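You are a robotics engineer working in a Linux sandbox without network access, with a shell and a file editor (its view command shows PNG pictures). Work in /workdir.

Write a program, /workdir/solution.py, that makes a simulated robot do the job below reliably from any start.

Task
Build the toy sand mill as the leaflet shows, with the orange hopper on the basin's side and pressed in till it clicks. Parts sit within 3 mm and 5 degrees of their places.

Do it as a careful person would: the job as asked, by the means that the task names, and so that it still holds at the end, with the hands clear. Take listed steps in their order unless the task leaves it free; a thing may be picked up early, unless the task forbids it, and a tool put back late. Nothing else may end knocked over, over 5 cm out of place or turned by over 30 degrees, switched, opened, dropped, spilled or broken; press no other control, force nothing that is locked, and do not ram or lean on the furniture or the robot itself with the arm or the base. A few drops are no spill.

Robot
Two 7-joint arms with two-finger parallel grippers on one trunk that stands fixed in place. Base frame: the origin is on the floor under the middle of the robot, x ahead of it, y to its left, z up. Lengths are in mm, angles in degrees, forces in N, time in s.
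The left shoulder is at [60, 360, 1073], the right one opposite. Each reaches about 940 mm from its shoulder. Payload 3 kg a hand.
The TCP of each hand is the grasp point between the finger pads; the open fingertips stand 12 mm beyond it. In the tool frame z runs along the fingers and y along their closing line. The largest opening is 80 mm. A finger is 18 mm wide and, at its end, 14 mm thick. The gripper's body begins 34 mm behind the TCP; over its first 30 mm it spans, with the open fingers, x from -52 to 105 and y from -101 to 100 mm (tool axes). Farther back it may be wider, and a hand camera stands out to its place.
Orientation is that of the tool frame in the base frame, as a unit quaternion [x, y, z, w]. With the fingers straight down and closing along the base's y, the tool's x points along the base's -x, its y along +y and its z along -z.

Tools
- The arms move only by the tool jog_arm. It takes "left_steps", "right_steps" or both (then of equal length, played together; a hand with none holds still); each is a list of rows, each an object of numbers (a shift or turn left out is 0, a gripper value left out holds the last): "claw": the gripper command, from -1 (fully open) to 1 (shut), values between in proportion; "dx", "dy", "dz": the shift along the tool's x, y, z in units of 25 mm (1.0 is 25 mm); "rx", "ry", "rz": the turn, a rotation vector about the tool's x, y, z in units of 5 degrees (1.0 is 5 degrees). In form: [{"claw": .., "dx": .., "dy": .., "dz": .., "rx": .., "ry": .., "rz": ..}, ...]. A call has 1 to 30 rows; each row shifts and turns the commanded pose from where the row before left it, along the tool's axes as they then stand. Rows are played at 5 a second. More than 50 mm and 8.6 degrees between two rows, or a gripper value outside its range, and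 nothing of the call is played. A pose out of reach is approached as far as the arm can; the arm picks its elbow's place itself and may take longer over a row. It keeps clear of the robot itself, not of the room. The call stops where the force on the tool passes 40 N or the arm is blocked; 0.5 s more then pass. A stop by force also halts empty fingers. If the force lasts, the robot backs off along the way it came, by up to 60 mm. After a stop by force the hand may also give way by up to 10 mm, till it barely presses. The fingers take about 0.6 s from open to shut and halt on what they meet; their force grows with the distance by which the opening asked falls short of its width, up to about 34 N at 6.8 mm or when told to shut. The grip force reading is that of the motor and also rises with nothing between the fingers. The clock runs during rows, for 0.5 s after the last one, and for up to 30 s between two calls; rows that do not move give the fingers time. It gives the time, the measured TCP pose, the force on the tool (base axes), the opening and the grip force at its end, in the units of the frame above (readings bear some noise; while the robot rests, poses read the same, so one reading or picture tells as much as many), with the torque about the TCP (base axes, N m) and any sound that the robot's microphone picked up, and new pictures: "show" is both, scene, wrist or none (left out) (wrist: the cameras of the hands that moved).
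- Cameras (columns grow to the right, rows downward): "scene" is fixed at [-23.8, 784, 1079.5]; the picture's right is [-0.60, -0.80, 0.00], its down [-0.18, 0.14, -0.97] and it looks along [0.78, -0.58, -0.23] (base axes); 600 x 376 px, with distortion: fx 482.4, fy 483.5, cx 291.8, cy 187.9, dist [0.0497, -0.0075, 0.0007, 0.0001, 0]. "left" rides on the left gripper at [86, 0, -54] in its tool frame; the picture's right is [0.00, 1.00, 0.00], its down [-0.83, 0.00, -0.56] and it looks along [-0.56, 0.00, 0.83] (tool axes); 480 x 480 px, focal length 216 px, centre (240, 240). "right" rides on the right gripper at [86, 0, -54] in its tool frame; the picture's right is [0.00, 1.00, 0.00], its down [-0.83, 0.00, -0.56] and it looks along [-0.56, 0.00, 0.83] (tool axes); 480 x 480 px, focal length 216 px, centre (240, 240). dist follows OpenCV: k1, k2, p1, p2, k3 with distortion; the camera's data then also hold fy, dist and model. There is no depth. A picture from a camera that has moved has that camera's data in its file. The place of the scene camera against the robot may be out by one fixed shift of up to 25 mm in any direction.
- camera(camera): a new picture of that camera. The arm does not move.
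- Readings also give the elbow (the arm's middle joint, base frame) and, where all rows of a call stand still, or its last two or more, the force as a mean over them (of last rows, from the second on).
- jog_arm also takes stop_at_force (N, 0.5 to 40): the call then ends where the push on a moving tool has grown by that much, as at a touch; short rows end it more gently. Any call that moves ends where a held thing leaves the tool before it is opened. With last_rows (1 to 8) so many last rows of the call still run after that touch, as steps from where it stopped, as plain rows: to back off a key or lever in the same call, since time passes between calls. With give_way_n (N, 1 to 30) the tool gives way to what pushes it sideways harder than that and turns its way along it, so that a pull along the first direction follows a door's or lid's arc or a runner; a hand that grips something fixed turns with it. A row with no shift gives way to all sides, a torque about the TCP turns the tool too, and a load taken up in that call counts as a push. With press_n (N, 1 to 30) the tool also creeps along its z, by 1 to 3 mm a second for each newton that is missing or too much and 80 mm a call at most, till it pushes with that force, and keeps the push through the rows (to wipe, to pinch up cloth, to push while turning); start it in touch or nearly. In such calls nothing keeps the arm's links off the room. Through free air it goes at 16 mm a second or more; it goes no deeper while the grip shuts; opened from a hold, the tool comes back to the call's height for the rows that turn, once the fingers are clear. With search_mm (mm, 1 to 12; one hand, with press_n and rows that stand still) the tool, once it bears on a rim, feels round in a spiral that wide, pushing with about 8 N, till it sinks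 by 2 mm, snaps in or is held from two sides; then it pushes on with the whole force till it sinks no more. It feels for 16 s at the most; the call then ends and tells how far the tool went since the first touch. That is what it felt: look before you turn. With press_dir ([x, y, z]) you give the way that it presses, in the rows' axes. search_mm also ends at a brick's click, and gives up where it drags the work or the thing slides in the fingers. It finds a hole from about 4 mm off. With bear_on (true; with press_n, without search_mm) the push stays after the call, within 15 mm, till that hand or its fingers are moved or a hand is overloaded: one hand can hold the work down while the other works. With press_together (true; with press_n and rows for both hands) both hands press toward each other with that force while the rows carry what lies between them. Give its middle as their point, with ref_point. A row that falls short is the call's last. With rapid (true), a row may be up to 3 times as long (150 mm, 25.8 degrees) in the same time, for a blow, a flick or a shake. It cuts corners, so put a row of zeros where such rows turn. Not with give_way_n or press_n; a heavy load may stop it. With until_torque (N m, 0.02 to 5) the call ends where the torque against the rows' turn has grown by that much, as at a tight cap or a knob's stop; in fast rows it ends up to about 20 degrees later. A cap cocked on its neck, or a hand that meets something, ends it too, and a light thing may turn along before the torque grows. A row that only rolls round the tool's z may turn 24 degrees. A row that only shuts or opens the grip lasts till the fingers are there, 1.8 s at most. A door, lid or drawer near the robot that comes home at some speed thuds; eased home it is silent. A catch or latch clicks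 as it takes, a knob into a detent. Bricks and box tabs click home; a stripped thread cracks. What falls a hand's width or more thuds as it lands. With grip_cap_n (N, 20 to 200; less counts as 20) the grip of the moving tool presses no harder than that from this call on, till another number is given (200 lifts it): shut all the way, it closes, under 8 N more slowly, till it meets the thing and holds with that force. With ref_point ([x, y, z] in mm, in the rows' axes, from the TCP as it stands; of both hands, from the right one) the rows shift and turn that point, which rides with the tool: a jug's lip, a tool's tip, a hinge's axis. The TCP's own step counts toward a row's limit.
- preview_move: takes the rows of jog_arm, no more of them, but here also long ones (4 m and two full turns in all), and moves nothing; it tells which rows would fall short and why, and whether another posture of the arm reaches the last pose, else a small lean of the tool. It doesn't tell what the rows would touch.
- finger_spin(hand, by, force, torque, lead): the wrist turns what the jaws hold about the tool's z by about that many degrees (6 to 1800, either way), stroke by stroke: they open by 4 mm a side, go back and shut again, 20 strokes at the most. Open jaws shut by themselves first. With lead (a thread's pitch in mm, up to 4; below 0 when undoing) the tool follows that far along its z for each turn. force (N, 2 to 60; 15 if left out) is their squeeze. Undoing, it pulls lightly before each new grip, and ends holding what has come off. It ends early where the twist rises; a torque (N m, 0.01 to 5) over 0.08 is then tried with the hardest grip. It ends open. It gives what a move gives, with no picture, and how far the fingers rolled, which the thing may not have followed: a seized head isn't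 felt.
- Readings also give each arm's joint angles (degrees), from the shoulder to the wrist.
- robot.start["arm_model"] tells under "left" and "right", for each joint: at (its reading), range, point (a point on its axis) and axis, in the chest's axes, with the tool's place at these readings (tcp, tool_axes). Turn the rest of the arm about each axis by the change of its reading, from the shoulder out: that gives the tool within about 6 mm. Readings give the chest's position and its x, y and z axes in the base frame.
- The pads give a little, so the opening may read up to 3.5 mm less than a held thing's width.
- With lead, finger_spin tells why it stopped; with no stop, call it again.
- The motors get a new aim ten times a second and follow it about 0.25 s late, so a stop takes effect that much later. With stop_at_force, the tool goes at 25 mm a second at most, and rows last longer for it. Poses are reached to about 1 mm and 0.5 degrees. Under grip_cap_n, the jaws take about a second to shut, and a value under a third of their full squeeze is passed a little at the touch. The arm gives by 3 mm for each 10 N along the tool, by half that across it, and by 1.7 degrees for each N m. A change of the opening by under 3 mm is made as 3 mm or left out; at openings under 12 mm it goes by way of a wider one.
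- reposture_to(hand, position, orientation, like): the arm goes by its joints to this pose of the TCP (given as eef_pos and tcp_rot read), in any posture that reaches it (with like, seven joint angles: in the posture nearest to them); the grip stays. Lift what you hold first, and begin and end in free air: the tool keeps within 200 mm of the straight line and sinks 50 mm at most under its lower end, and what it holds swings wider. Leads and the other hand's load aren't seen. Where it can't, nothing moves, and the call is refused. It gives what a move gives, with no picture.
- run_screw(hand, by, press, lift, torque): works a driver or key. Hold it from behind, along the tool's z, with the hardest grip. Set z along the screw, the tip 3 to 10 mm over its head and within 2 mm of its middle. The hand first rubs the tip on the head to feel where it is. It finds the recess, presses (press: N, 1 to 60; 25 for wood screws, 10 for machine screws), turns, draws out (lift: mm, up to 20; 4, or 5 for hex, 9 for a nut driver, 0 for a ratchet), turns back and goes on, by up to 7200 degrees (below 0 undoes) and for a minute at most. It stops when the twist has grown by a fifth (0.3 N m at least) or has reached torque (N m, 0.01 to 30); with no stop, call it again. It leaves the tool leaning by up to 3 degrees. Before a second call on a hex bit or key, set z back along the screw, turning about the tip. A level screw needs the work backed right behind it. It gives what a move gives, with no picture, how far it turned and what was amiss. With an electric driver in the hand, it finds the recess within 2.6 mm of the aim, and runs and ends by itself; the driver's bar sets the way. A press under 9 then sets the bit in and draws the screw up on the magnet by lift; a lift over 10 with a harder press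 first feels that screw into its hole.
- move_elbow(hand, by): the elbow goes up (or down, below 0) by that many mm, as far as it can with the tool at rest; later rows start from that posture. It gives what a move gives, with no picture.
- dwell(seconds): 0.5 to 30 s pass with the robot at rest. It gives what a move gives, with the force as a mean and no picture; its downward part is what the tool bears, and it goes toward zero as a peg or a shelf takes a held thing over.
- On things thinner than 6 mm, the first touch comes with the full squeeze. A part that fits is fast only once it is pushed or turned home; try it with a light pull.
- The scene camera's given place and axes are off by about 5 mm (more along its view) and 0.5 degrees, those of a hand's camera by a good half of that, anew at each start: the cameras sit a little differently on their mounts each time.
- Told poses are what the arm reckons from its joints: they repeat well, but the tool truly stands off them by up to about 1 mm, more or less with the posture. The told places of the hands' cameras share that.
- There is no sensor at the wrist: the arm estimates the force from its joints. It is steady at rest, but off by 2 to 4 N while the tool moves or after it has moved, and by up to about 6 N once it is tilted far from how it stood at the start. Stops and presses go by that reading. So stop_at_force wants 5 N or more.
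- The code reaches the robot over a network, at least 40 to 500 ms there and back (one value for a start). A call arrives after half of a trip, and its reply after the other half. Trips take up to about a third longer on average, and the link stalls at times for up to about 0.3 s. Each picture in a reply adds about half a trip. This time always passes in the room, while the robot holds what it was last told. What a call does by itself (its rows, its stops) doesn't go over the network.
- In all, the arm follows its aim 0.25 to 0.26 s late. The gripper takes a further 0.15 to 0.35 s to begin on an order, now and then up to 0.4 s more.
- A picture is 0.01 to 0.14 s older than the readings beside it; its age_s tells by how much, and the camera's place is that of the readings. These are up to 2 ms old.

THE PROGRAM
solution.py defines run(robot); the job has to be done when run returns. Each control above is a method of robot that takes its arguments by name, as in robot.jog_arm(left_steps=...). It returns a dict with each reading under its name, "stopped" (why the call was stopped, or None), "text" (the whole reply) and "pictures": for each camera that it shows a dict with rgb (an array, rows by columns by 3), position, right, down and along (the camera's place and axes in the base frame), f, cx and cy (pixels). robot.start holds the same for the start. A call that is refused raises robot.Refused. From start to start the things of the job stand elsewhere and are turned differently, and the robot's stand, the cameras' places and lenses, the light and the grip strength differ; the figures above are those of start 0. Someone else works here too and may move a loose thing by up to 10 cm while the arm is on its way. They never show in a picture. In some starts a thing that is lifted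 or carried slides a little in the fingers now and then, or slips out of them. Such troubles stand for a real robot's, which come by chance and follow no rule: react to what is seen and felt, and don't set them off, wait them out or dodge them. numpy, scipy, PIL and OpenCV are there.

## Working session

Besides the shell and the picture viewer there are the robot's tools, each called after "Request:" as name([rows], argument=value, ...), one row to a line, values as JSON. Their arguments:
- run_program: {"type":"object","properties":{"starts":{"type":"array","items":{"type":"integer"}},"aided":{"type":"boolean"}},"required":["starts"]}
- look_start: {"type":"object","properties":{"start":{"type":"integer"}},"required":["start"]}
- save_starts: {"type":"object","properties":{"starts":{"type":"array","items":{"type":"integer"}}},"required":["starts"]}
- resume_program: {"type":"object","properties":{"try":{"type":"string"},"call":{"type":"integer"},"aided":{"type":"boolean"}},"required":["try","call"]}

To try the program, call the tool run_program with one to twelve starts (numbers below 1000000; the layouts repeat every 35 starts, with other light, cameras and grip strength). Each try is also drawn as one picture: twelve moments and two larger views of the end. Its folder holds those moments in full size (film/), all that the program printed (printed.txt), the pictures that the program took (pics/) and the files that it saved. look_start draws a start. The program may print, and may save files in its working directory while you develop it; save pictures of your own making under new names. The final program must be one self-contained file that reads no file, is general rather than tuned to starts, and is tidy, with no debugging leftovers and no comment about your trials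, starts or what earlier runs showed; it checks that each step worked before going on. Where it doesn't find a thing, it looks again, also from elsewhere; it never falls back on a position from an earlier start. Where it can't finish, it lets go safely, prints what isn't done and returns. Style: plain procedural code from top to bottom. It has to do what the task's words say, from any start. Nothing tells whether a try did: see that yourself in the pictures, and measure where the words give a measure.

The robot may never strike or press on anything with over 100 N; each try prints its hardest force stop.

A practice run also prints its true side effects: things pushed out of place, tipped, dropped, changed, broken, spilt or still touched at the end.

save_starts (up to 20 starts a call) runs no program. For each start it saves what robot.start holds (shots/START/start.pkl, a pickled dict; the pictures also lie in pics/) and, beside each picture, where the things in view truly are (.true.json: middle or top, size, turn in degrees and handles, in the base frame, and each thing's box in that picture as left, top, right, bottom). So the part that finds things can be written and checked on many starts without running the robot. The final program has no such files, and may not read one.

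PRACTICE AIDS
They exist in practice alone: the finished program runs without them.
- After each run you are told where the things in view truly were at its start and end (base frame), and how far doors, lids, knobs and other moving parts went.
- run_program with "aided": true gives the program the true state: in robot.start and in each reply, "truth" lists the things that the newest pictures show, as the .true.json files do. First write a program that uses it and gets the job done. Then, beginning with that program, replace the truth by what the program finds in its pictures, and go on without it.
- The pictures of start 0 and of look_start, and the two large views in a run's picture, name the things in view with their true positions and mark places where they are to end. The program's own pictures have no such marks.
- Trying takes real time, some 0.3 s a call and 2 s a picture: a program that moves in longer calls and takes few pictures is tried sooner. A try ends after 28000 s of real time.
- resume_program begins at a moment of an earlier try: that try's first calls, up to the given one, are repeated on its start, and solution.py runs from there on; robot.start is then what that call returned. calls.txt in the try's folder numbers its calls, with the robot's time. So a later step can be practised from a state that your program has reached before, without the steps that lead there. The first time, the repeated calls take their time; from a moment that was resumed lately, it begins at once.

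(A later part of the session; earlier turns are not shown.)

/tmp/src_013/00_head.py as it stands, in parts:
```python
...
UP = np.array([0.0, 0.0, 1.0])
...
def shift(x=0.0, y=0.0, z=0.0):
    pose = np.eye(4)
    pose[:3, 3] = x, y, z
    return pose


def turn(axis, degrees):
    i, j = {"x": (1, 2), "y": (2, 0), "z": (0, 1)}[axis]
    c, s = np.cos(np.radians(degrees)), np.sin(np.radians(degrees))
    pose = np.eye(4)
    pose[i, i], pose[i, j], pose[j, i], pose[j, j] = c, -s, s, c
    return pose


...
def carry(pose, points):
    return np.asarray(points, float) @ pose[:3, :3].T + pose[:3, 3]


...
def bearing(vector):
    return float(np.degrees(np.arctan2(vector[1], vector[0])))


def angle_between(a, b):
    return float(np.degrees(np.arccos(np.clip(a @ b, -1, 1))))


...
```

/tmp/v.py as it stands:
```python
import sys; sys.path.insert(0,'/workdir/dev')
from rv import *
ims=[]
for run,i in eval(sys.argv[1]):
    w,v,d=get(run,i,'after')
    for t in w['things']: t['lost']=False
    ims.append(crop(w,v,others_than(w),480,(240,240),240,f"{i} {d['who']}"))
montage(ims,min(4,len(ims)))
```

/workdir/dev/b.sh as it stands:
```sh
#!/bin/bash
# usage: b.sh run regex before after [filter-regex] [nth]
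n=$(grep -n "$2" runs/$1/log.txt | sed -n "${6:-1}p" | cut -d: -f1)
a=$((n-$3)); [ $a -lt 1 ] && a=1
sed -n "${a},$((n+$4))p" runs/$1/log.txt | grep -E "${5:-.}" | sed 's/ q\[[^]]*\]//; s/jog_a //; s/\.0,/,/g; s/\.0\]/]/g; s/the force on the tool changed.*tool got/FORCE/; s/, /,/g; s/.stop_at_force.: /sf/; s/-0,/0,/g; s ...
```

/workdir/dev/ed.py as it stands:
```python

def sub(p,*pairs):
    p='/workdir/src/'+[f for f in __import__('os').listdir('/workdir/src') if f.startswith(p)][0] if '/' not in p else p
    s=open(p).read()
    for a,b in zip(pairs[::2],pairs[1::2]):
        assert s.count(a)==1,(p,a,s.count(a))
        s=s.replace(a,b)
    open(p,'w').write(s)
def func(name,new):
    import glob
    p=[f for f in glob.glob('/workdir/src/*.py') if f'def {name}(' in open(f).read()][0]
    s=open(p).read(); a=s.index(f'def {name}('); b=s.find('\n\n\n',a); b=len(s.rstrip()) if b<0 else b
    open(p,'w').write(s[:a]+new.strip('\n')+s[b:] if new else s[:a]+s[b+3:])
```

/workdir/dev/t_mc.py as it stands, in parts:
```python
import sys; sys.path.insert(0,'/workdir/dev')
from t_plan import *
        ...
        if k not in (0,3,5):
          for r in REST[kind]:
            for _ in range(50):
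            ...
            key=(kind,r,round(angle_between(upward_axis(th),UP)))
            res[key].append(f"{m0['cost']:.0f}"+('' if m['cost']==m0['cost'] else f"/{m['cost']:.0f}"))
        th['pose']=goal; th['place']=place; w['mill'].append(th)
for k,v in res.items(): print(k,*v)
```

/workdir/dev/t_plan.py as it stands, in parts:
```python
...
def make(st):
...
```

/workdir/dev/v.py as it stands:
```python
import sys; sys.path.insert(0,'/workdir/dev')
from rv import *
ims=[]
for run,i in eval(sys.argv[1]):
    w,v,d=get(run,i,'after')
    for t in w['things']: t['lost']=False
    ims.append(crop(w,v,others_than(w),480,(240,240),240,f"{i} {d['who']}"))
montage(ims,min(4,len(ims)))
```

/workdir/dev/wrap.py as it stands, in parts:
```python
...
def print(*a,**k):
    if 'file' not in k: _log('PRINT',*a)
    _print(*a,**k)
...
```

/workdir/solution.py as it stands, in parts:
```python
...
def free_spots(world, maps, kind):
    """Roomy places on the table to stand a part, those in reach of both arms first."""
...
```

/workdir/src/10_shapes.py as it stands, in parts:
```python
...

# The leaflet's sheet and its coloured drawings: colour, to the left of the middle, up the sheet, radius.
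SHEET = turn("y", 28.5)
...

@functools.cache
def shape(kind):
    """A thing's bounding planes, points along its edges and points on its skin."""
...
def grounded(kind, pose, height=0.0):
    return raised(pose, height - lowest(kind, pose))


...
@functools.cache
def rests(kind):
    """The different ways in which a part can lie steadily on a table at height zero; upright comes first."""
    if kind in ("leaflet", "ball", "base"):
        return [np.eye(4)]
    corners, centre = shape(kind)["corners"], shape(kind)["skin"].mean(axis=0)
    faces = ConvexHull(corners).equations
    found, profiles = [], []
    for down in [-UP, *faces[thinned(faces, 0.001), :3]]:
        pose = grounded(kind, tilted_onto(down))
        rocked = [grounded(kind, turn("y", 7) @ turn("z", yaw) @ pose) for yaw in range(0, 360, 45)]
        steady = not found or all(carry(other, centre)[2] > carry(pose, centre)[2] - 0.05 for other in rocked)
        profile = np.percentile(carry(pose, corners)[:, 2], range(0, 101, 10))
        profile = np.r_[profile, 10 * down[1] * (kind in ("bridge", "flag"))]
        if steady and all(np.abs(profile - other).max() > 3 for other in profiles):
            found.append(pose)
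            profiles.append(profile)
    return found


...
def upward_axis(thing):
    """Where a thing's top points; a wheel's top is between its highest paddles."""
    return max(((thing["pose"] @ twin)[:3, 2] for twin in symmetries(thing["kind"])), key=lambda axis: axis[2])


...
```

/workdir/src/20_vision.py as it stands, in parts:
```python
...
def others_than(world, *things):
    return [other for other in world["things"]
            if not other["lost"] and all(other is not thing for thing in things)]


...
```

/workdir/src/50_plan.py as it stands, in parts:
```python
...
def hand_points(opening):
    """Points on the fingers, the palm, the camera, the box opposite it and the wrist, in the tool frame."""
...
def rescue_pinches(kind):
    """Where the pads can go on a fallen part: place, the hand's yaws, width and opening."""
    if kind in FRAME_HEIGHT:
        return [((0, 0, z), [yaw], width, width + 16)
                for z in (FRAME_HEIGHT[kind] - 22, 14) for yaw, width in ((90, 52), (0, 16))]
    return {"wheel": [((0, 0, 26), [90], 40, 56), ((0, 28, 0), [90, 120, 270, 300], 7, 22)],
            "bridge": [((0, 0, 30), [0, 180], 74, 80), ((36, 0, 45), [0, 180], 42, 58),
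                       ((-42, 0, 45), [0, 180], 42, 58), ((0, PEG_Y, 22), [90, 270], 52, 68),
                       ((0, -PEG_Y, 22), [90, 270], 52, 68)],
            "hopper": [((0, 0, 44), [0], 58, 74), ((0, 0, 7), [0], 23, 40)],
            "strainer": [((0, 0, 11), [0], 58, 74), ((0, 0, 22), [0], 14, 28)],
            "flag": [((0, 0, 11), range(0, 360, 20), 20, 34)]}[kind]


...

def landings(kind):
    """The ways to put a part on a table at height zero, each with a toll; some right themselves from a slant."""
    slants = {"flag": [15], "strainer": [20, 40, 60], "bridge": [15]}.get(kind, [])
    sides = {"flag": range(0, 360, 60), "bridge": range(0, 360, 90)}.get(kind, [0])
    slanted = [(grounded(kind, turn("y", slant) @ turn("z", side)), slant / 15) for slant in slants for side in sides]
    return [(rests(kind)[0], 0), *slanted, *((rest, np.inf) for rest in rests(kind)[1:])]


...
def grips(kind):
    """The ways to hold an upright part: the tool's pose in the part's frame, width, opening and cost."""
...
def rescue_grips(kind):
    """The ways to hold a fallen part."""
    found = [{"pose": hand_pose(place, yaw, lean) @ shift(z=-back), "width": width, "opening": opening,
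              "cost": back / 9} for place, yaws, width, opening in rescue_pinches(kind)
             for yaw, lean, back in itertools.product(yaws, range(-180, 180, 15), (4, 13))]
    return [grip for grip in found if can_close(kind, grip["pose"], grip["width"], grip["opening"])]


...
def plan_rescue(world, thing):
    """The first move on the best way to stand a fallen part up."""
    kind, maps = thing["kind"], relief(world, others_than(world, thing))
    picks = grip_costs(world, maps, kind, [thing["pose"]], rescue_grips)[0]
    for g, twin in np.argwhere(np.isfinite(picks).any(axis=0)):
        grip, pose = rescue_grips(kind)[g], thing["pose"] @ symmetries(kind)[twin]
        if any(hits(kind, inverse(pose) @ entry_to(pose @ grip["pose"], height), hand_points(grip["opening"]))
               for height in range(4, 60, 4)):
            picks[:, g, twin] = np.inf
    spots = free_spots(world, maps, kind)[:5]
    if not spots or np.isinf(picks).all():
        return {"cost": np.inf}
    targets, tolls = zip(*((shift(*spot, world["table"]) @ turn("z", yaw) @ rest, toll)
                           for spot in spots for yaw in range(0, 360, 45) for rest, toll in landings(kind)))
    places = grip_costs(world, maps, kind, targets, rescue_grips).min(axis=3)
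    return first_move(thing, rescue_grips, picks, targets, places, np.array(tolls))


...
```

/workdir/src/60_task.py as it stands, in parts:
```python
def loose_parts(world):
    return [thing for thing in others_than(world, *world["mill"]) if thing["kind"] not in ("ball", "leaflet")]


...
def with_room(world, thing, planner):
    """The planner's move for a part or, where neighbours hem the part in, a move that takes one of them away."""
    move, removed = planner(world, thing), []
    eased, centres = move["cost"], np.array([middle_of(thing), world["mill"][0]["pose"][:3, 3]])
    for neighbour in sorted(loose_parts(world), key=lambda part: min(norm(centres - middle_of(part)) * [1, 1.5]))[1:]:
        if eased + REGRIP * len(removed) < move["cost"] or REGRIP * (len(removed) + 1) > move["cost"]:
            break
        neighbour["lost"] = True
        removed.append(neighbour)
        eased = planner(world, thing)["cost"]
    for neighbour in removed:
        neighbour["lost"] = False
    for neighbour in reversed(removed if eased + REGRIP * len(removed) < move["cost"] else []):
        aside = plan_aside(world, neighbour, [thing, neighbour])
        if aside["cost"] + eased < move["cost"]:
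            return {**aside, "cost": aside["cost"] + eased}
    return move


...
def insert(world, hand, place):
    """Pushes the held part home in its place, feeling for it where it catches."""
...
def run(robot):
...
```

```bash
cd /workdir && export OMP_NUM_THREADS=1 OPENBLAS_NUM_THREADS=1 && python3 - <<'EOF'
import sys; sys.path.insert(0,'/workdir/dev')
from ed import *
sub('60','''        neighbour["lost"] = True
        removed.append(neighbour)
        eased = planner(world, thing)["cost"]
    for neighbour in removed:
        neighbour["lost"] = False
''','''        removed.append(neighbour)
        eased = planner({**world, "things": others_than(world, *removed)}, thing)["cost"]
''')
EOF
cat > dev/t_resc.py <<'EOF'
import sys; sys.path.insert(0,'/workdir/dev')
from t_plan import *
for k in ('blue','green','wheel','bridge','hopper','strainer','flag'):
    print(k,len(grips(k)),len(rescue_grips(k)),[round(angle_between(upward_axis({'kind':k,'pose':r}),UP)) for r in rests(k)],len(landings(k)))
EOF
python3 dev/t_resc.py; sed -i 's/for r in REST\[kind\]:/for r in range(1,len(rests(kind))):/; s/res\[key\].append(f/tm=time.time()-t; res[key].append((f"({tm:.0f}s)" if tm>20 else "")+f/' dev/t_mc.py; (timeout 560 python3 dev/t_mc.py 0 0 3 7 12 15 > /tmp/a.txt 2>&1 & timeout 560 python3 dev/t_mc.py 1 21 26 30 5 9 > /tmp/b.txt 2>&1; wait); paste -d' ' /tmp/a.txt <(sed 's/^[^)]*)//' /tmp/b.txt)
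```

```text
blue 108 161 [0, 90, 90, 180] 4
green 108 131 [0, 90, 90, 180] 4
wheel 19 48 [0, 66, 59, 90] 4
bridge 16 248 [0, 55, 90, 90, 90, 180, 90, 90, 90, 62] 14
hopper 18 48 [0, 65, 180] 3
strainer 14 50 [0, 138, 180] 6
flag 42 738 [0, 97, 97, 97, 97, 97, 97, 97, 90, 90, 81, 81, 78, 78, 77] 21
```

```bash
cd /workdir && export OMP_NUM_THREADS=1 OPENBLAS_NUM_THREADS=1 && python3 - <<'EOF'
import sys; sys.path.insert(0,'/workdir/dev')
from ed import *
sub('10','turn("y", 7) @ turn("z", yaw) @ pose) for yaw in range(0, 360, 45)]','turn("y", 20) @ turn("z", yaw) @ pose) for yaw in range(0, 360, 5)]','carry(pose, centre)[2] - 0.05','carry(pose, centre)[2] - 0.1')
EOF
python3 dev/t_resc.py; cat > /tmp/prof.py <<'EOF'
import sys; sys.path.insert(0,'/workdir/dev')
from t_plan import *
import cProfile,pstats
w=make('3'); kind=sys.argv[1]
th=[t for t in loose_parts(w) if t['kind']==kind][0]; th['pose']=shift(*th['pose'][:2,3],w['table'])@rests(kind)[1]
print(len(hand_points(60)))
cProfile.run('m=plan_rescue(w,th)','/tmp/pr'); print(m['cost'])
pstats.Stats('/tmp/pr').sort_stats('cumtime').print_stats(9)
EOF
python3 /tmp/prof.py blue | grep -v "^$" | cut -c1-120
```

```text
blue 108 161 [0, 90, 90] 3
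green 108 131 [0, 90, 90] 3
wheel 19 48 [0, 59] 2
bridge 16 248 [0, 55, 90, 180, 90, 62] 10
hopper 18 48 [0, 65, 180] 3
strainer 14 50 [0, 138, 180] 6
flag 42 738 [0, 97, 97, 97, 97, 97, 90, 90] 14
2074
5.303478750844897
Mon Jan  4 01:59:24 2027    /tmp/pr
         385965 function calls (385860 primitive calls) in 2.460 seconds
   Ordered by: cumulative time
   List reduced from 249 to 9 due to restriction <9>
   ncalls  tottime  percall  cumtime  percall filename:lineno(function)
        1    0.000    0.000    2.460    2.460 {built-in method builtins.exec}
        1    0.000    0.000    2.460    2.460 <string>:1(<module>)
        1    0.001    0.001    2.460    2.460 /workdir/all.py:1186(plan_rescue)
        2    0.006    0.003    2.064    1.032 /workdir/all.py:1143(grip_costs)
        8    0.009    0.001    1.959    0.245 /workdir/all.py:1023(pose_costs)
       50    0.407    0.008    1.140    0.023 /workdir/all.py:1003(lift_needed)
        5    0.141    0.028    0.655    0.131 /workdir/all.py:838(postures)
    23360    0.568    0.000    0.568    0.000 {method 'reduce' of 'numpy.ufunc' objects}
```

```bash
cd /workdir && export OMP_NUM_THREADS=1 OPENBLAS_NUM_THREADS=1 && python3 - <<'EOF'
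import sys; sys.path.insert(0,'/workdir/dev')
from off import *
for k in ('wheel','bridge','hopper','strainer','flag'):
    print(k,[(round(angle_between(r[:3,2],UP)),round(-bearing(-r[2,:3]))) for r in rests(k)])
EOF
```

```text
wheel [(0, 180), (75, 118)]
bridge [(0, 180), (55, 180), (90, 90), (180, 90), (90, -90), (62, 0)]
hopper [(0, 180), (65, 180), (180, 90)]
strainer [(0, 180), (138, 180), (180, 90)]
flag [(0, 180), (97, 180), (97, 162), (97, -162), (97, 90), (97, -90), (90, 72), (90, -72)]
```

```bash
cd /workdir && export OMP_NUM_THREADS=1 OPENBLAS_NUM_THREADS=1 && python3 - <<'EOF'
import sys; sys.path.insert(0,'/workdir/dev')
from ed import *
sub('10','@functools.cache\ndef rests','def rests')
func('rests','''
def toppled(kind, tilt, side):
    return grounded(kind, turn("y", tilt) @ turn("z", side))


def rests(kind):
    """The ways in which a thing can lie on a table at height zero; upright comes first."""
    return [toppled(kind, *fall) for fall in [(0, 0), *FALLS[kind]]] if kind in FALLS else [np.eye(4)]
''')
sub('10','''# The leaflet's sheet and''','''# How a part can lie when it has fallen over: its tilt, and the side toward which it fell.
FALLS = {"blue": [(90, 0), (90, 90)], "green": [(90, 0), (90, 90)], "wheel": [(59, 90)],
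         "bridge": [(62, 0), (55, 180), (90, 90), (90, -90), (180, 0)], "hopper": [(65, 0), (180, 0)],
         "strainer": [(138, 0)], "flag": [(90, 72), (90, -72)]}

# The leaflet's sheet and''')
func('landings','''
def landings(kind):
    """The ways to put a part on a table at height zero, each with a toll; some right themselves from a slant."""
    slants = {"flag": [15], "strainer": [20, 40, 60], "bridge": [15]}.get(kind, [])
    slanted = [(toppled(kind, slant, side), slant / 15) for slant in slants for _, side in FALLS[kind][:4]]
    return [(rests(kind)[0], 0), *slanted, *((rest, np.inf) for rest in rests(kind)[1:])]
''')
sub('50','range(0, 360, 20), 20, 34)','range(0, 360, 36), 20, 34)')
EOF
python3 dev/t_resc.py; sed -i 's/^for k,v in res.items(): print(k,\*v)/    open(sys.argv[1]+".mc","w").write("".join(str(k)+" "+" ".join(v)+"\\n" for k,v in res.items()))/' dev/t_mc.py; cd /tmp; (timeout 560 python3 /workdir/dev/t_mc.py 0 0 3 7 12 15 > /tmp/a.txt 2>&1 & timeout 560 python3 /workdir/dev/t_mc.py 1 21 26 30 5 9 > /tmp/b.txt 2>&1; wait); cat a.txt b.txt; paste -d' ' 0.mc <(sed 's/^[^)]*)//' 1.mc)
```

```text
blue 108 161 [0, 90, 90] 3
green 108 131 [0, 90, 90] 3
wheel 19 48 [0, 59] 2
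bridge 16 248 [0, 62, 55, 90, 90, 180] 10
hopper 18 48 [0, 65, 180] 3
strainer 14 50 [0, 138] 5
flag 42 400 [0, 90, 90] 5
('blue', 1, 90) 6 5  6 3
('blue', 2, 90) 9/6 8  6 9/6
('wheel', 1, 59) 1 1  2 2
('green', 1, 90) 2 9  2 3
('green', 2, 90) 3 3  4 7/7
('bridge', 1, 62) 1 2  1 (22s)1
('bridge', 2, 55) 1 2  2 (53s)12
('bridge', 3, 90) (29s)3 (29s)3  (24s)3 inf
('bridge', 4, 90) (30s)4 (28s)3  2 (20s)2
('bridge', 5, 180) (51s)10 (47s)10  (43s)8 (41s)7
('hopper', 1, 65) (28s)1 inf  inf (26s)1
('hopper', 2, 180) (59s)inf inf  (42s)inf (55s)inf
('strainer', 1, 138) inf inf  (36s)11 (46s)8
('flag', 1, 90) inf 7  4 4
('flag', 2, 90) 5 inf  4 4
```

```bash
cd /workdir && export OMP_NUM_THREADS=1 OPENBLAS_NUM_THREADS=1 && python3 - <<'EOF'
import sys; sys.path.insert(0,'/workdir/dev')
from ed import *
func('landings','''
def landings(kind):
    """The ways to put a part on a table at height zero, each with a toll; some right themselves from a slant."""
    slants = {"flag": [15], "bridge": [15], "hopper": [90], "strainer": [20, 40, 60]}.get(kind, [])
    slanted = [(toppled(kind, slant, side), slant / 15 if slant < 90 else np.inf)
               for slant in slants for side in {side for _, side in FALLS[kind]}]
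    return [(rests(kind)[0], 0), *slanted, *((rest, np.inf) for rest in rests(kind)[1:])]
''')
sub('50','free_spots(world, maps, kind)[:5]','free_spots(world, maps, kind)[:4]')
EOF
cat src/*.py dev/wrap.py > solution.py; python3 -c "import solution"
```

```text
(no output)
```

Request:
run_program(starts=[12,13,15,16], aided=true)

```text
start 12: the program ran to its end; ended at 813 s after 414 calls; force stops 0; side effects: none; picture: runs/014_start12/film.png
truly, at the start (base frame, mm): yellow mill base middle [624.0, 189.0, 750.0], turned 117.0 degrees; blue side frame middle [494.0, 58.0, 773.0], turned -126.0 degrees; blue side frame middle [475.0, 152.0, 773.0], turned 4.0 degrees; red paddle wheel middle [671.0, 523.0, 771.0], turned -58.0 degrees; green side frame middle [680.0, 34.0, 785.0], turned -164.0 degrees; green side frame middle [665.0, -186.0, 785.0], turned -36.0 degrees; red paddle wheel middle [764.0, -56.0, 771.0], turned 17.0 degrees; white bridge middle [523.0, 337.0, 764.0], turned 94.0 degrees; purple strainer middle [589.0, -270.0, 755.0], turned -74.0 degrees; pink flag middle [496.0, 455.0, 781.0], turned -116.0 degrees; orange hopper middle [802.0, 106.0, 765.0], turned -145.0 degrees; tennis ball middle [860.0, -190.0, 775.0], turned 75.0 degrees; black trinket dish middle [860.0, -190.0, 748.0], turned -105.0 degrees
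truly, at the end (base frame, mm): yellow mill base middle [623.0, 190.0, 750.0], turned 117.0 degrees; blue side frame middle [663.0, 175.0, 787.0], turned -63.0 degrees; blue side frame middle [611.0, 149.0, 787.0], turned -63.0 degrees; red paddle wheel middle [638.0, 162.0, 803.0], turned -63.0 degrees; green side frame middle [663.0, 175.0, 859.0], turned -63.0 degrees; green side frame middle [612.0, 149.0, 859.0], turned -63.0 degrees; red paddle wheel middle [638.0, 162.0, 887.0], turned -63.0 degrees; white bridge middle [640.0, 159.0, 922.0], turned 117.0 degrees; purple strainer middle [629.0, 181.0, 996.0], turned -100.0 degrees; pink flag middle [464.0, -82.0, 740.0], turned 97.0 degrees; orange hopper middle [628.0, 181.0, 962.0], turned -117.0 degrees
Setback: the blue frame slipped out of the fingers
Setback: the flag slipped out of the fingers
Setback: there is no way to get at the flag
Setback: there is no way to get at the flag
Setback: there is no way to get at the flag
Setback: there is no way to get at the flag
Setback: there is no way to get at the flag
Setback: there is no way to get at the flag
Setback: there is no way to get at the flag
Setback: there is no way to get at the flag
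Setback: there is no way to get at the flag
Setback: there is no way to get at the flag
Not done: the flag is not in its place.

start 13: the program ran to its end; ended at 617 s after 297 calls; force stops 0; side effects: none; picture: runs/014_start13/film.png
truly, at the start (base frame, mm): yellow mill base middle [756.0, 373.0, 745.0], turned -73.0 degrees; blue side frame middle [573.0, 420.0, 768.0], turned 139.0 degrees; blue side frame middle [741.0, 89.0, 768.0], turned 20.0 degrees; red paddle wheel middle [447.0, 317.0, 766.0], turned -86.0 degrees; green side frame middle [669.0, -74.0, 780.0], turned 90.0 degrees; green side frame middle [687.0, 31.0, 780.0], turned -142.0 degrees; red paddle wheel middle [573.0, -27.0, 766.0], turned -168.0 degrees; white bridge middle [575.0, 107.0, 758.0], turned 65.0 degrees; purple strainer middle [790.0, -335.0, 749.0], turned 61.0 degrees; pink flag middle [563.0, 251.0, 775.0], turned 1.0 degrees; orange hopper middle [846.0, 51.0, 759.0], turned -103.0 degrees; tennis ball middle [836.0, -94.0, 769.0], turned 84.0 degrees; black trinket dish middle [836.0, -94.0, 742.0], turned -96.0 degrees
truly, at the end (base frame, mm): yellow mill base middle [755.0, 373.0, 745.0], turned -73.0 degrees; blue side frame middle [774.0, 412.0, 782.0], turned 107.0 degrees; blue side frame middle [718.0, 394.0, 782.0], turned 107.0 degrees; red paddle wheel middle [746.0, 403.0, 798.0], turned -72.0 degrees; green side frame middle [719.0, 394.0, 854.0], turned 107.0 degrees; green side frame middle [774.0, 412.0, 854.0], turned -72.0 degrees; red paddle wheel middle [746.0, 403.0, 882.0], turned 108.0 degrees; white bridge middle [746.0, 406.0, 916.0], turned -73.0 degrees; purple strainer middle [752.0, 382.0, 990.0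], turned 61.0 degrees; pink flag middle [739.0, 428.0, 974.0], turned -72.0 degrees; orange hopper middle [753.0, 382.0, 956.0], turned -108.0 degrees

start 15: the program ran to its end; ended at 1162 s after 578 calls; force stops 1, the hardest at 40 N; side effects: none; picture: runs/014_start15/film.png
truly, at the start (base frame, mm): yellow mill base middle [775.0, -295.0, 749.0], turned 172.0 degrees; blue side frame middle [711.0, -115.0, 772.0], turned 145.0 degrees; blue side frame middle [775.0, 316.0, 772.0], turned -43.0 degrees; red paddle wheel middle [629.0, 158.0, 770.0], turned 97.0 degrees; green side frame middle [598.0, -188.0, 784.0], turned -175.0 degrees; green side frame middle [738.0, -180.0, 784.0], turned -37.0 degrees; red paddle wheel middle [597.0, -112.0, 770.0], turned -92.0 degrees; white bridge middle [697.0, 12.0, 762.0], turned 76.0 degrees; purple strainer middle [683.0, -397.0, 753.0], turned -109.0 degrees; pink flag middle [839.0, 101.0, 779.0], turned 117.0 degrees; orange hopper middle [846.0, -176.0, 763.0], turned -39.0 degrees
truly, at the end (base frame, mm): yellow mill base middle [775.0, -295.0, 749.0], turned 172.0 degrees; blue side frame middle [802.0, -328.0, 786.0], turned 172.0 degrees; blue side frame middle [810.0, -270.0, 786.0], turned 172.0 degrees; red paddle wheel middle [805.0, -298.0, 802.0], turned 172.0 degrees; green side frame middle [802.0, -328.0, 858.0], turned 173.0 degrees; green side frame middle [810.0, -270.0, 858.0], turned -7.0 degrees; red paddle wheel middle [806.0, -299.0, 886.0], turned 173.0 degrees; white bridge middle [614.0, -193.0, 762.0], turned -179.0 degrees; purple strainer middle [683.0, -397.0, 753.0], turned -109.0 degrees; pink flag middle [839.0, 101.0, 779.0], turned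 117.0 degrees; orange hopper middle [846.0, -176.0, 763.0], turned -39.0 degrees
Setback: the blue frame slipped out of the fingers
Setback: the blue frame does not sit right
Setback: the white bridge slipped out of the fingers
Setback: the purple strainer left its place
Setback: the purple strainer left its place
Setback: the purple strainer left its place
Setback: the purple strainer left its place
Setback: the purple strainer left its place
Setback: the purple strainer left its place
Setback: the purple strainer left its place
Setback: the purple strainer left its place
Setback: the purple strainer left its place
Not done: the white bridge is not in its place.
Not done: the orange hopper is not in its place.
Not done: the purple strainer is not in its place.
Not done: the flag is not in its place.

start 16: the program ran to its end; ended at 715 s after 337 calls; force stops 0; side effects: none; picture: runs/014_start16/film.png
truly, at the start (base frame, mm): yellow mill base middle [679.0, 6.0, 743.0], turned -85.0 degrees; blue side frame middle [578.0, 111.0, 766.0], turned 142.0 degrees; blue side frame middle [523.0, 303.0, 766.0], turned -167.0 degrees; red paddle wheel middle [604.0, 426.0, 764.0], turned -21.0 degrees; green side frame middle [494.0, -66.0, 778.0], turned -43.0 degrees; green side frame middle [613.0, -129.0, 778.0], turned 114.0 degrees; red paddle wheel middle [584.0, -230.0, 764.0], turned -126.0 degrees; white bridge middle [761.0, 347.0, 757.0], turned 137.0 degrees; purple strainer middle [727.0, -233.0, 748.0], turned -132.0 degrees; pink flag middle [525.0, 237.0, 774.0], turned 146.0 degrees; orange hopper middle [493.0, 46.0, 758.0], turned -11.0 degrees; tennis ball middle [840.0, -152.0, 768.0], turned 89.0 degrees;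 black trinket dish middle [840.0, -152.0, 741.0], turned -91.0 degrees
truly, at the end (base frame, mm): yellow mill base middle [678.0, 6.0, 743.0], turned -85.0 degrees; blue side frame middle [705.0, 39.0, 780.0], turned 95.0 degrees; blue side frame middle [647.0, 34.0, 780.0], turned -85.0 degrees; red paddle wheel middle [676.0, 36.0, 796.0], turned 95.0 degrees; green side frame middle [647.0, 34.0, 852.0], turned -85.0 degrees; green side frame middle [705.0, 39.0, 852.0], turned 95.0 degrees; red paddle wheel middle [676.0, 36.0, 880.0], turned -84.0 degrees; white bridge middle [676.0, 40.0, 915.0], turned -85.0 degrees; purple strainer middle [679.0, 15.0, 989.0], turned -135.0 degrees; pink flag middle [673.0, 63.0, 973.0], turned -86.0 degrees; orange hopper middle [678.0, 15.0, 955.0], turned -8.0 degrees
Setback: the mill left its place
Setback: the flag does not sit right
```

```bash
cd /workdir && export OMP_NUM_THREADS=1 OPENBLAS_NUM_THREADS=1 && bash dev/b.sh 014_start12 "flag slipped" 4 12 "hunt|PIC|left the|bring|pick_up"; bash dev/b.sh 014_start12 "frame slipped" 3 0;  echo; bash dev/b.sh 014_start15 "frame slipped" 3 22 "hunt|left the|PLAN|bring|pick_up"; bash dev/b.sh 014_start15 "bridge slipped" 3 60 "hunt|left the|PLAN|PIC|PRINT"; grep -n "passe\|40 N\|overl\|backed" runs/014_start15/log.txt | cut -c1-500; echo;  bash dev/b.sh 014_start16 "mill left" 5 0
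```

```text
368 l set_fingers<pick_up  t696.4 p[499.8,463,799.9] F[0.51,0.62,-2.11] w5.1 g32.7  
369 l pick_up<make_a_move  t697.6 p[499.9,462.8,816] F[1.8,-0.1,-2.5] w5.1 g33.1  
370 l travel<bring_over  t698.4 p[500,463,825.5] F[0.7,-0.6,-1.8] w5.1 g33.1  
371 l travel<bring_over  t702.4 p[603.3,358.4,939.2] F[1.2,-0.8,-2.6] w0.0 g25.6 stopped in row 18 (left hand): the held thing left the tool; the commanded pose is now the measured one {'heard': 'thud','stopped in row 18 (left hand)': 'the 
375 PIC 85 left look_around<find_again
378 PIC 86 left look_around<find_again
381 PIC 87 left look_around<find_again
     hunt flag mid [635.7,435.2,746] yaw 141.1 tilt 89.7 0.9 | true [635,435,745] yaw 141.0 tilt 90 z [729,761]
88 l pick_up<make_a_move  t164.4 p[495.8,58.5,794.9] F[1.1,-0.4,-2.5] w51.9 g32.3  
89 l travel<bring_over  t165.4 p[495.5,58.6,817] F[0.4,-1,-1.6] w51.9 g32.7  
90 l travel<bring_over  t167.3 p[543.7,81.9,857.5] F[-0.6,-0.1,-0.9] w0.0 g13.3 stopped in row 6 (left hand): the held thing left the tool; the commanded pose is now the measured one {'stopped in row 6 (left hand)': 'the held thing left the
PRINT Setback: the blue frame slipped out of the fingers

54 r set_fingers<pick_up  t122.5 p[709.8,-116.9,787] F[1.21,0.21,1.96] w52.2 g28.0  
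55 r pick_up<make_a_move  t123.8 p[709.9,-116.7,803.2] F[0.6,-0.5,-0.2] w52.2 g27.6  
56 r travel<bring_over  t125.7 p[709.5,-116.9,918.4] F[0,1,-0.2] w42.1 g0.1 stopped in row 7 (right hand): the held thing left the tool; the commanded pose is now the measured one {'heard': 'thud','stopped in row 7 (right hand)': 'the held 
     hunt blue mid [726.2,-122.1,772.2] yaw 139.2 tilt 0.2 0.95 | true [727,-121,772] yaw 140.0 tilt 0 z [736,807]
PLAN blue mid [726.2,-122.1,772.3] yaw 139.2 tilt 0.0 right width 52 lean 15 cost 2.5 to [800.7,-330.2,750.7] yaw 171.6 tilt 0.1 True
70 r travel<pick_up  t155.0 p[710.2,-166.3,906.9] F[-0.05,0.6,0.06] w79.9 g0.0  
71 r travel<pick_up  t158.0 p[726.2,-122.5,871.8] F[0.1,-0.59,0.44] w65.9 g0.0  
72 PIC 13 right pick_up<make_a_move
73 r pick_up<make_a_move {sf8} t162.7 p[725.6,-122.6,787.5] F[-0.1,-0.4,0.7] w65.9 g0.0  
74 PIC 14 right pick_up<make_a_move
283 r travel<bring_over  t571.0 p[731.2,-39,820.7] F[1.7,-1.7,1.2] w0.0 g21.9 stopped in row 4 (right hand): the held thing left the tool; the commanded pose is now the measured one {'stopped in row 4 (right hand)': 'the held thing left the
PRINT Setback: the white bridge slipped out of the fingers
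288 PIC 71 right look_around<find_again
292 PIC 72 right look_around<find_again
296 PIC 73 right look_around<find_again
     hunt bridge mid [710,-4,762.8] yaw 81.4 tilt 0.1 0.95 | true [710,-3,762] yaw 82.0 tilt 0 z [736,788]
PLAN bridge mid [710,-4,762.8] yaw 81.4 tilt 0.0 right width 74 lean 0 cost 0.4 to [804.9,-299.8,894.3] yaw 171.8 tilt 0.0 True
299 PIC 74 right pick_up<make_a_move
301 PIC 75 right pick_up<make_a_move
308 PIC 76 right line_up<insert
PRINT Setback: the purple strainer left its place
311 PIC 77 right set_down<set_aside
316 PIC 78 right set_down<set_aside
322 PIC 79 right look_around<find_again
325 PIC 80 right look_around<find_again
329 PIC 81 right look_around<find_again
     hunt strainer mid [682.3,-397.6,754.4] yaw -1.1 tilt 0.7 0.92 | true [683,-397,753] yaw -109.0 tilt 0 z [736,770]
PLAN bridge mid [613.4,-195.4,762.8] yaw -179.9 tilt 0.0 right width 74 lean 0 cost 0.4 to [804.9,-299.8,894.3] yaw 171.8 tilt 0.0 True
333 PIC 82 right pick_up<make_a_move
101:75 jog_a r set_fingers<pick_up  t164.0 p[726.0, -122.1, 787.2] F[0.39, 0.2, 2.66] w52.6 g28.4 q[25.0, 58.0, -6.0, 69.0, -2.0, 66.0, -27.0] stopped in row 1 (right hand): the force on the tool passed its limit at 40 N (the readings are from after the stop); the commanded pose is now the measured one {'stopped in row 1 (right hand)': 'the force on the tool passed its limit at 40 N (the readings are from after the stop); the commanded pose is now the measured one'}

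183 l travel<bring_over  t393.0 p[676.4,35.5,1003.3] F[0.17,0.28,0.74] w73.9 g27.3  
184 PIC 46 left line_up<insert
     held bridge mid [676.1,38.2,985.5] yaw -84.8 tilt 0.2 in hand [-22.2,-0.1,38.3] like 0.81 | true [676,38,985] yaw -85.0 tilt 0 z [959,1011]
     fit follow locate 7 base mid [678.7,4.1,742.3] yaw -85.2 tilt 0.0 moved [0,0,0] [0,0,0] like 0.0 | true [678,6,743] yaw -85.0 tilt 0 z [731,756]
     fit locate line_up 2 green mid [705,38,851.4] yaw -85.2 tilt 0.0 moved [0,0,0] [0,0,0] like 0.0 | true [704,39,852] yaw 95.0 tilt 0 z [805,900]
PRINT Setback: the mill left its place
```

```bash
cd /workdir && export OMP_NUM_THREADS=1 OPENBLAS_NUM_THREADS=1 && bash dev/b.sh 014_start12 "flag slipped" -12 45 "hunt|PIC|PLAN|pick_up|set_d|held"; echo; bash dev/b.sh 014_start15 "passed its" 5 45 "hunt|PLAN|pick_up|held|insert|best|PRINT" | cut -c1-190;  python3 dev/v.py "[('014_start15',14),('014_start15',76),('014_start16',46),('014_start12',89)]"
```

```text
72 PIC 13 right pick_up<make_a_move
73 r pick_up<make_a_move {sf8} t162.7 p[725.6,-122.6,787.5] F[-0.1,-0.4,0.7] w65.9 g0.0  
74 PIC 14 right pick_up<make_a_move
75 r set_fingers<pick_up  t164.0 p[726,-122.1,787.2] F[0.39,0.2,2.66] w52.6 g28.4 stopped in row 1 (right hand): the force on the tool passed its limit at 40 N (the readings are from after t
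76 r pick_up<make_a_move  t165.3 p[725.6,-122.2,802.7] F[0,0.2,0.8] w52.6 g0.1  
79 PIC 15 right line_up<insert
     held blue mid [800.7,-330,839.2] yaw -8.6 tilt 0.3 in hand [-14.2,-0.1,48.6] like 0.0 | true [727,-120,772] yaw 141.0 tilt 0 z [736,807]
80 r line_up<insert {sf7} t175.4 p[800.7,-331.2,817.4] F[0.7,0.2,1.9] w52.6 g0.0  
81 PIC 16 right line_up<insert
     held blue mid [801.1,-329.8,802.2] yaw -8.6 tilt 0.2 in hand [-14.2,-0.1,48.6] like 0.0 | true [727,-120,772] yaw 141.0 tilt 0 z [736,807]
82 r line_up<insert {sf7} t177.4 p[801.2,-330,815.4] F[0.3,-0.3,0.2] w52.6 g0.0  
83 r insert<add_to_mill {sf7} t179.9 p[800.9,-329.9,798.7] F[0.5,-0.3,2.2] w52.6 g0.1  
84 PIC 17 right insert<add_to_mill
     held blue mid [801.1,-328.8,784] yaw -8.6 tilt 0.3 in hand [-14.2,-0.1,48.6] like 0.0 | true [727,-120,772] yaw 141.0 tilt 0 z [736,807]
     fit locate insert 1 base mid [774,-295.6,748.6] yaw 171.2 tilt 0.0 moved [0,0,-0.1] [0,0,0] like 0.74 | true [775,-295,749] yaw 172.0 tilt 0 z [736,761]
     best blue mid [801.3,-329,785.4] yaw -8.4 tilt 0.0 0.0 | true [727,-120,772] yaw 141.0 tilt 0 z [736,807]
     best blue mid [801,-329.2,785.6] yaw -8.6 tilt 0.0 0.0 | true [727,-120,772] yaw 141.0 tilt 0 z [736,807]
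PRINT Setback: the blue frame does not sit rightdev/b.sh: line 4: n--12: arithmetic syntax error in expression (error token is "12")
sed: -e expression #1, char 1: unknown command: ','
```

View /workdir/pics/m.png

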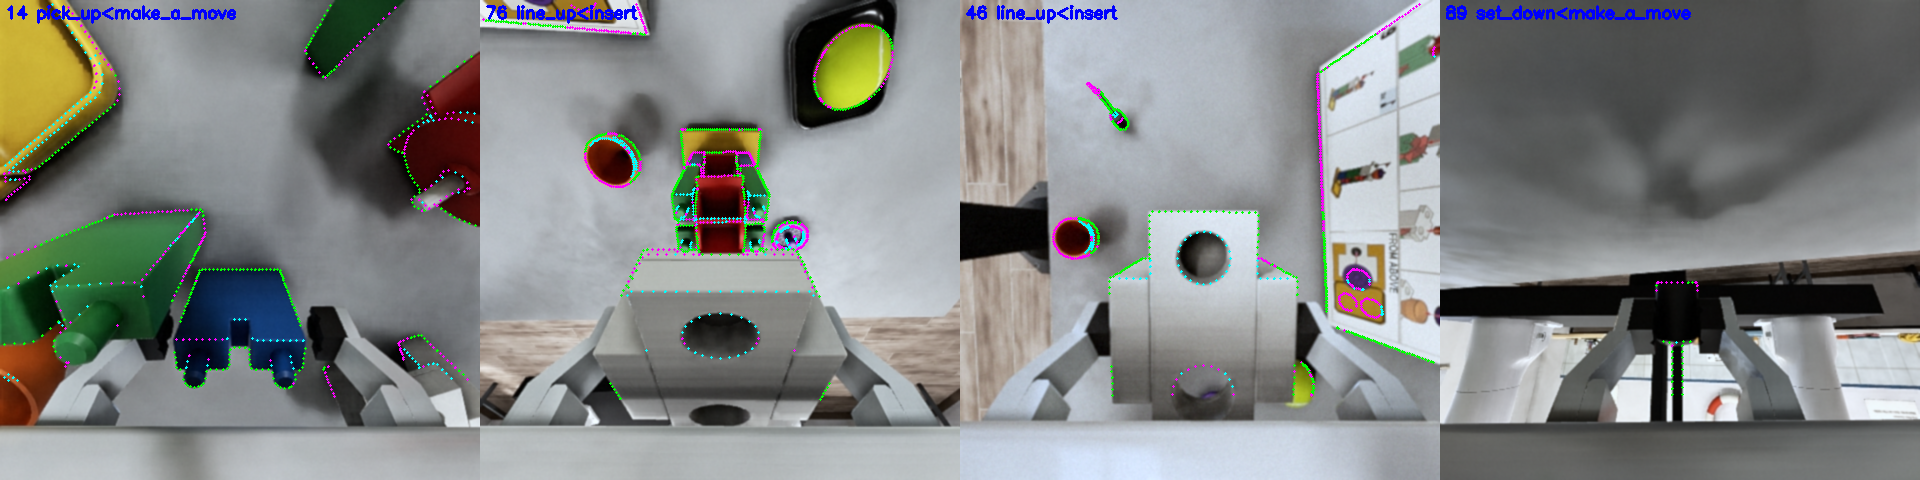

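```bash
cd /workdir && export OMP_NUM_THREADS=1 OPENBLAS_NUM_THREADS=1 && bash dev/b.sh 014_start12 "PIC 87 " 0 45 "hunt|PIC|PLAN|pick_up|set_d|held|fit|let_go"; echo; bash dev/b.sh 014_start16 "does not sit" 45 0 "hunt|PLAN|held|insert|best|PRINT|fit.*flag" | cut -c1-190;  python3 dev/rv.py 014_start12 "[88,89,90,91,92]" flag
```

```text
381 PIC 87 left look_around<find_again
     hunt flag mid [635.7,435.2,746] yaw 141.1 tilt 89.7 0.9 | true [635,435,745] yaw 141.0 tilt 90 z [729,761]
PLAN flag mid [635.7,435.2,746] yaw 141.1 tilt 89.7 left width 20 lean 45 cost 3.7 to [535,-60,740.4] yaw -107.4 tilt 15.0 False
382 l travel<pick_up  t722.0 p[577,309.9,908.3] F[0.34,1.28,-0.73] w80.1 g0.0  
383 l travel<pick_up  t726.0 p[626.8,413.2,802.9] F[1.06,-0.22,-1.26] w33.6 g0.0  
384 PIC 88 left pick_up<make_a_move
     fit follow sight 1 flag mid [635.1,435.5,746.4] yaw 141.4 tilt 90.3 moved [-0.5,0.2,0.4] [0.5,0.3,0] like 0.8 | true [635,435,745] yaw 141.0 tilt 90 z [729,761]
385 l pick_up<make_a_move {sf8} t728.8 p[626.8,412.9,758.9] F[0.6,-0.4,0.2] w33.6 g0.1  
386 l set_fingers<pick_up  t730.4 p[626.7,412.9,758.8] F[0.54,-0.39,0.06] w18.6 g32.8  
387 l pick_up<make_a_move  t731.5 p[627.2,412.8,774.7] F[0.8,-1,-2.2] w18.6 g33.2  
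393 PIC 89 left set_down<make_a_move
     held flag mid [521.5,-68.1,807.9] yaw -107.2 tilt 14.8 in hand [7.3,0,21] like 0.58 | true [520,-68,807] yaw -108.0 tilt 14 z [761,852]
394 l set_down<make_a_move {sf7} t750.2 p[538.9,-60.3,769.8] F[0.3,0.4,0] w18.6 g32.9  
395 l set_down<make_a_move {sf5} t752.9 p[539,-60.4,762.8] F[1.4,0.1,-1.5] w18.6 g33.0 stopped in row 10 (left hand): FORCE"}
396 l set_fingers<let_go  t754.4 p[538.9,-60.4,762.7] F[0.72,0.16,-0.92] w33.6 g0.1  
397 l let_go<set_down  t756.6 p[539.7,-59.6,818] F[-0.1,-1.3,-1.7] w33.6 g0.0  
398 PIC 90 left set_down<make_a_move
     fit follow set_dow 1 flag mid [515.2,-68.9,782] yaw -116.1 tilt 16.3 moved [-6.1,-0.7,0.4] [2.2,-4.7,-8] like 0.03 | true [464,-82,740] yaw 97.0 tilt 90 z [721,759]
402 PIC 91 left look_around<find_again
405 PIC 92 left look_around<find_again
409 PIC 93 left look_around<find_again
     hunt flag mid [464.2,-81.6,740.5] yaw 104.0 tilt 88.9 0.83 | true [464,-82,740] yaw 97.0 tilt 90 z [721,759]

     fit follow sight 1 flag mid [523.9,237.6,772.7] yaw 149.3 tilt 0.0 moved [-1.5,-0.8,0.1] [0,0,6] like 0.61 | true [525,237,774] yaw 146.0 tilt 0 z [731,817]
285 PIC 70 left line_up<insert
     held flag mid [674.7,62,1070.9] yaw -84.6 tilt 0.2 in hand [16.4,0,60.3] like 0.72 | true [674,63,1072] yaw -89.0 tilt 0 z [1029,1115]
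286 l line_up<insert {sf7} t625.0 p[673.2,69.9,1009.5] F[-1.4,0.2,1.1] w4.9 g27.0  
287 PIC 71 left line_up<insert
     held flag mid [673.9,62,990] yaw -84.6 tilt 0.3 in hand [16.4,0,60.3] like 0.67 | true [673,63,991] yaw -89.0 tilt 0 z [948,1034]
288 l line_up<insert {sf7} t627.4 p[673.1,69.9,1008.1] F[-1.2,-0.2,0.7] w4.9 g27.4  
289 l insert<add_to_mill {sf7} t629.8 p[673.1,69.9,992.4] F[-1.5,-0.4,1.5] w4.9 g27.0  
290 PIC 72 left insert<add_to_mill
     held flag mid [673.7,61.9,973.2] yaw -84.6 tilt 0.2 in hand [16.4,0,60.3] like 0.62 | true [673,63,974] yaw -90.0 tilt 0 z [931,1017]
     fit locate insert 1 bridge mid [675.8,39.9,914.9] yaw -84.6 tilt 0.0 moved [-0.1,0.3,0.2] [0,0,-0.1] like 0.92 | true [676,40,915] yaw -85.0 tilt 0 z [889,941]
     best flag mid [673.3,62.5,971.8] yaw -87.8 tilt 0.2 0.85 | true [673,63,973] yaw -90.0 tilt 0 z [930,1016]
     best flag mid [673.2,63,972.5] yaw -88.9 tilt 0.0 0.89 | true [673,63,973] yaw -90.0 tilt 0 z [930,1016]
PRINT Setback: the flag does not sit right
```

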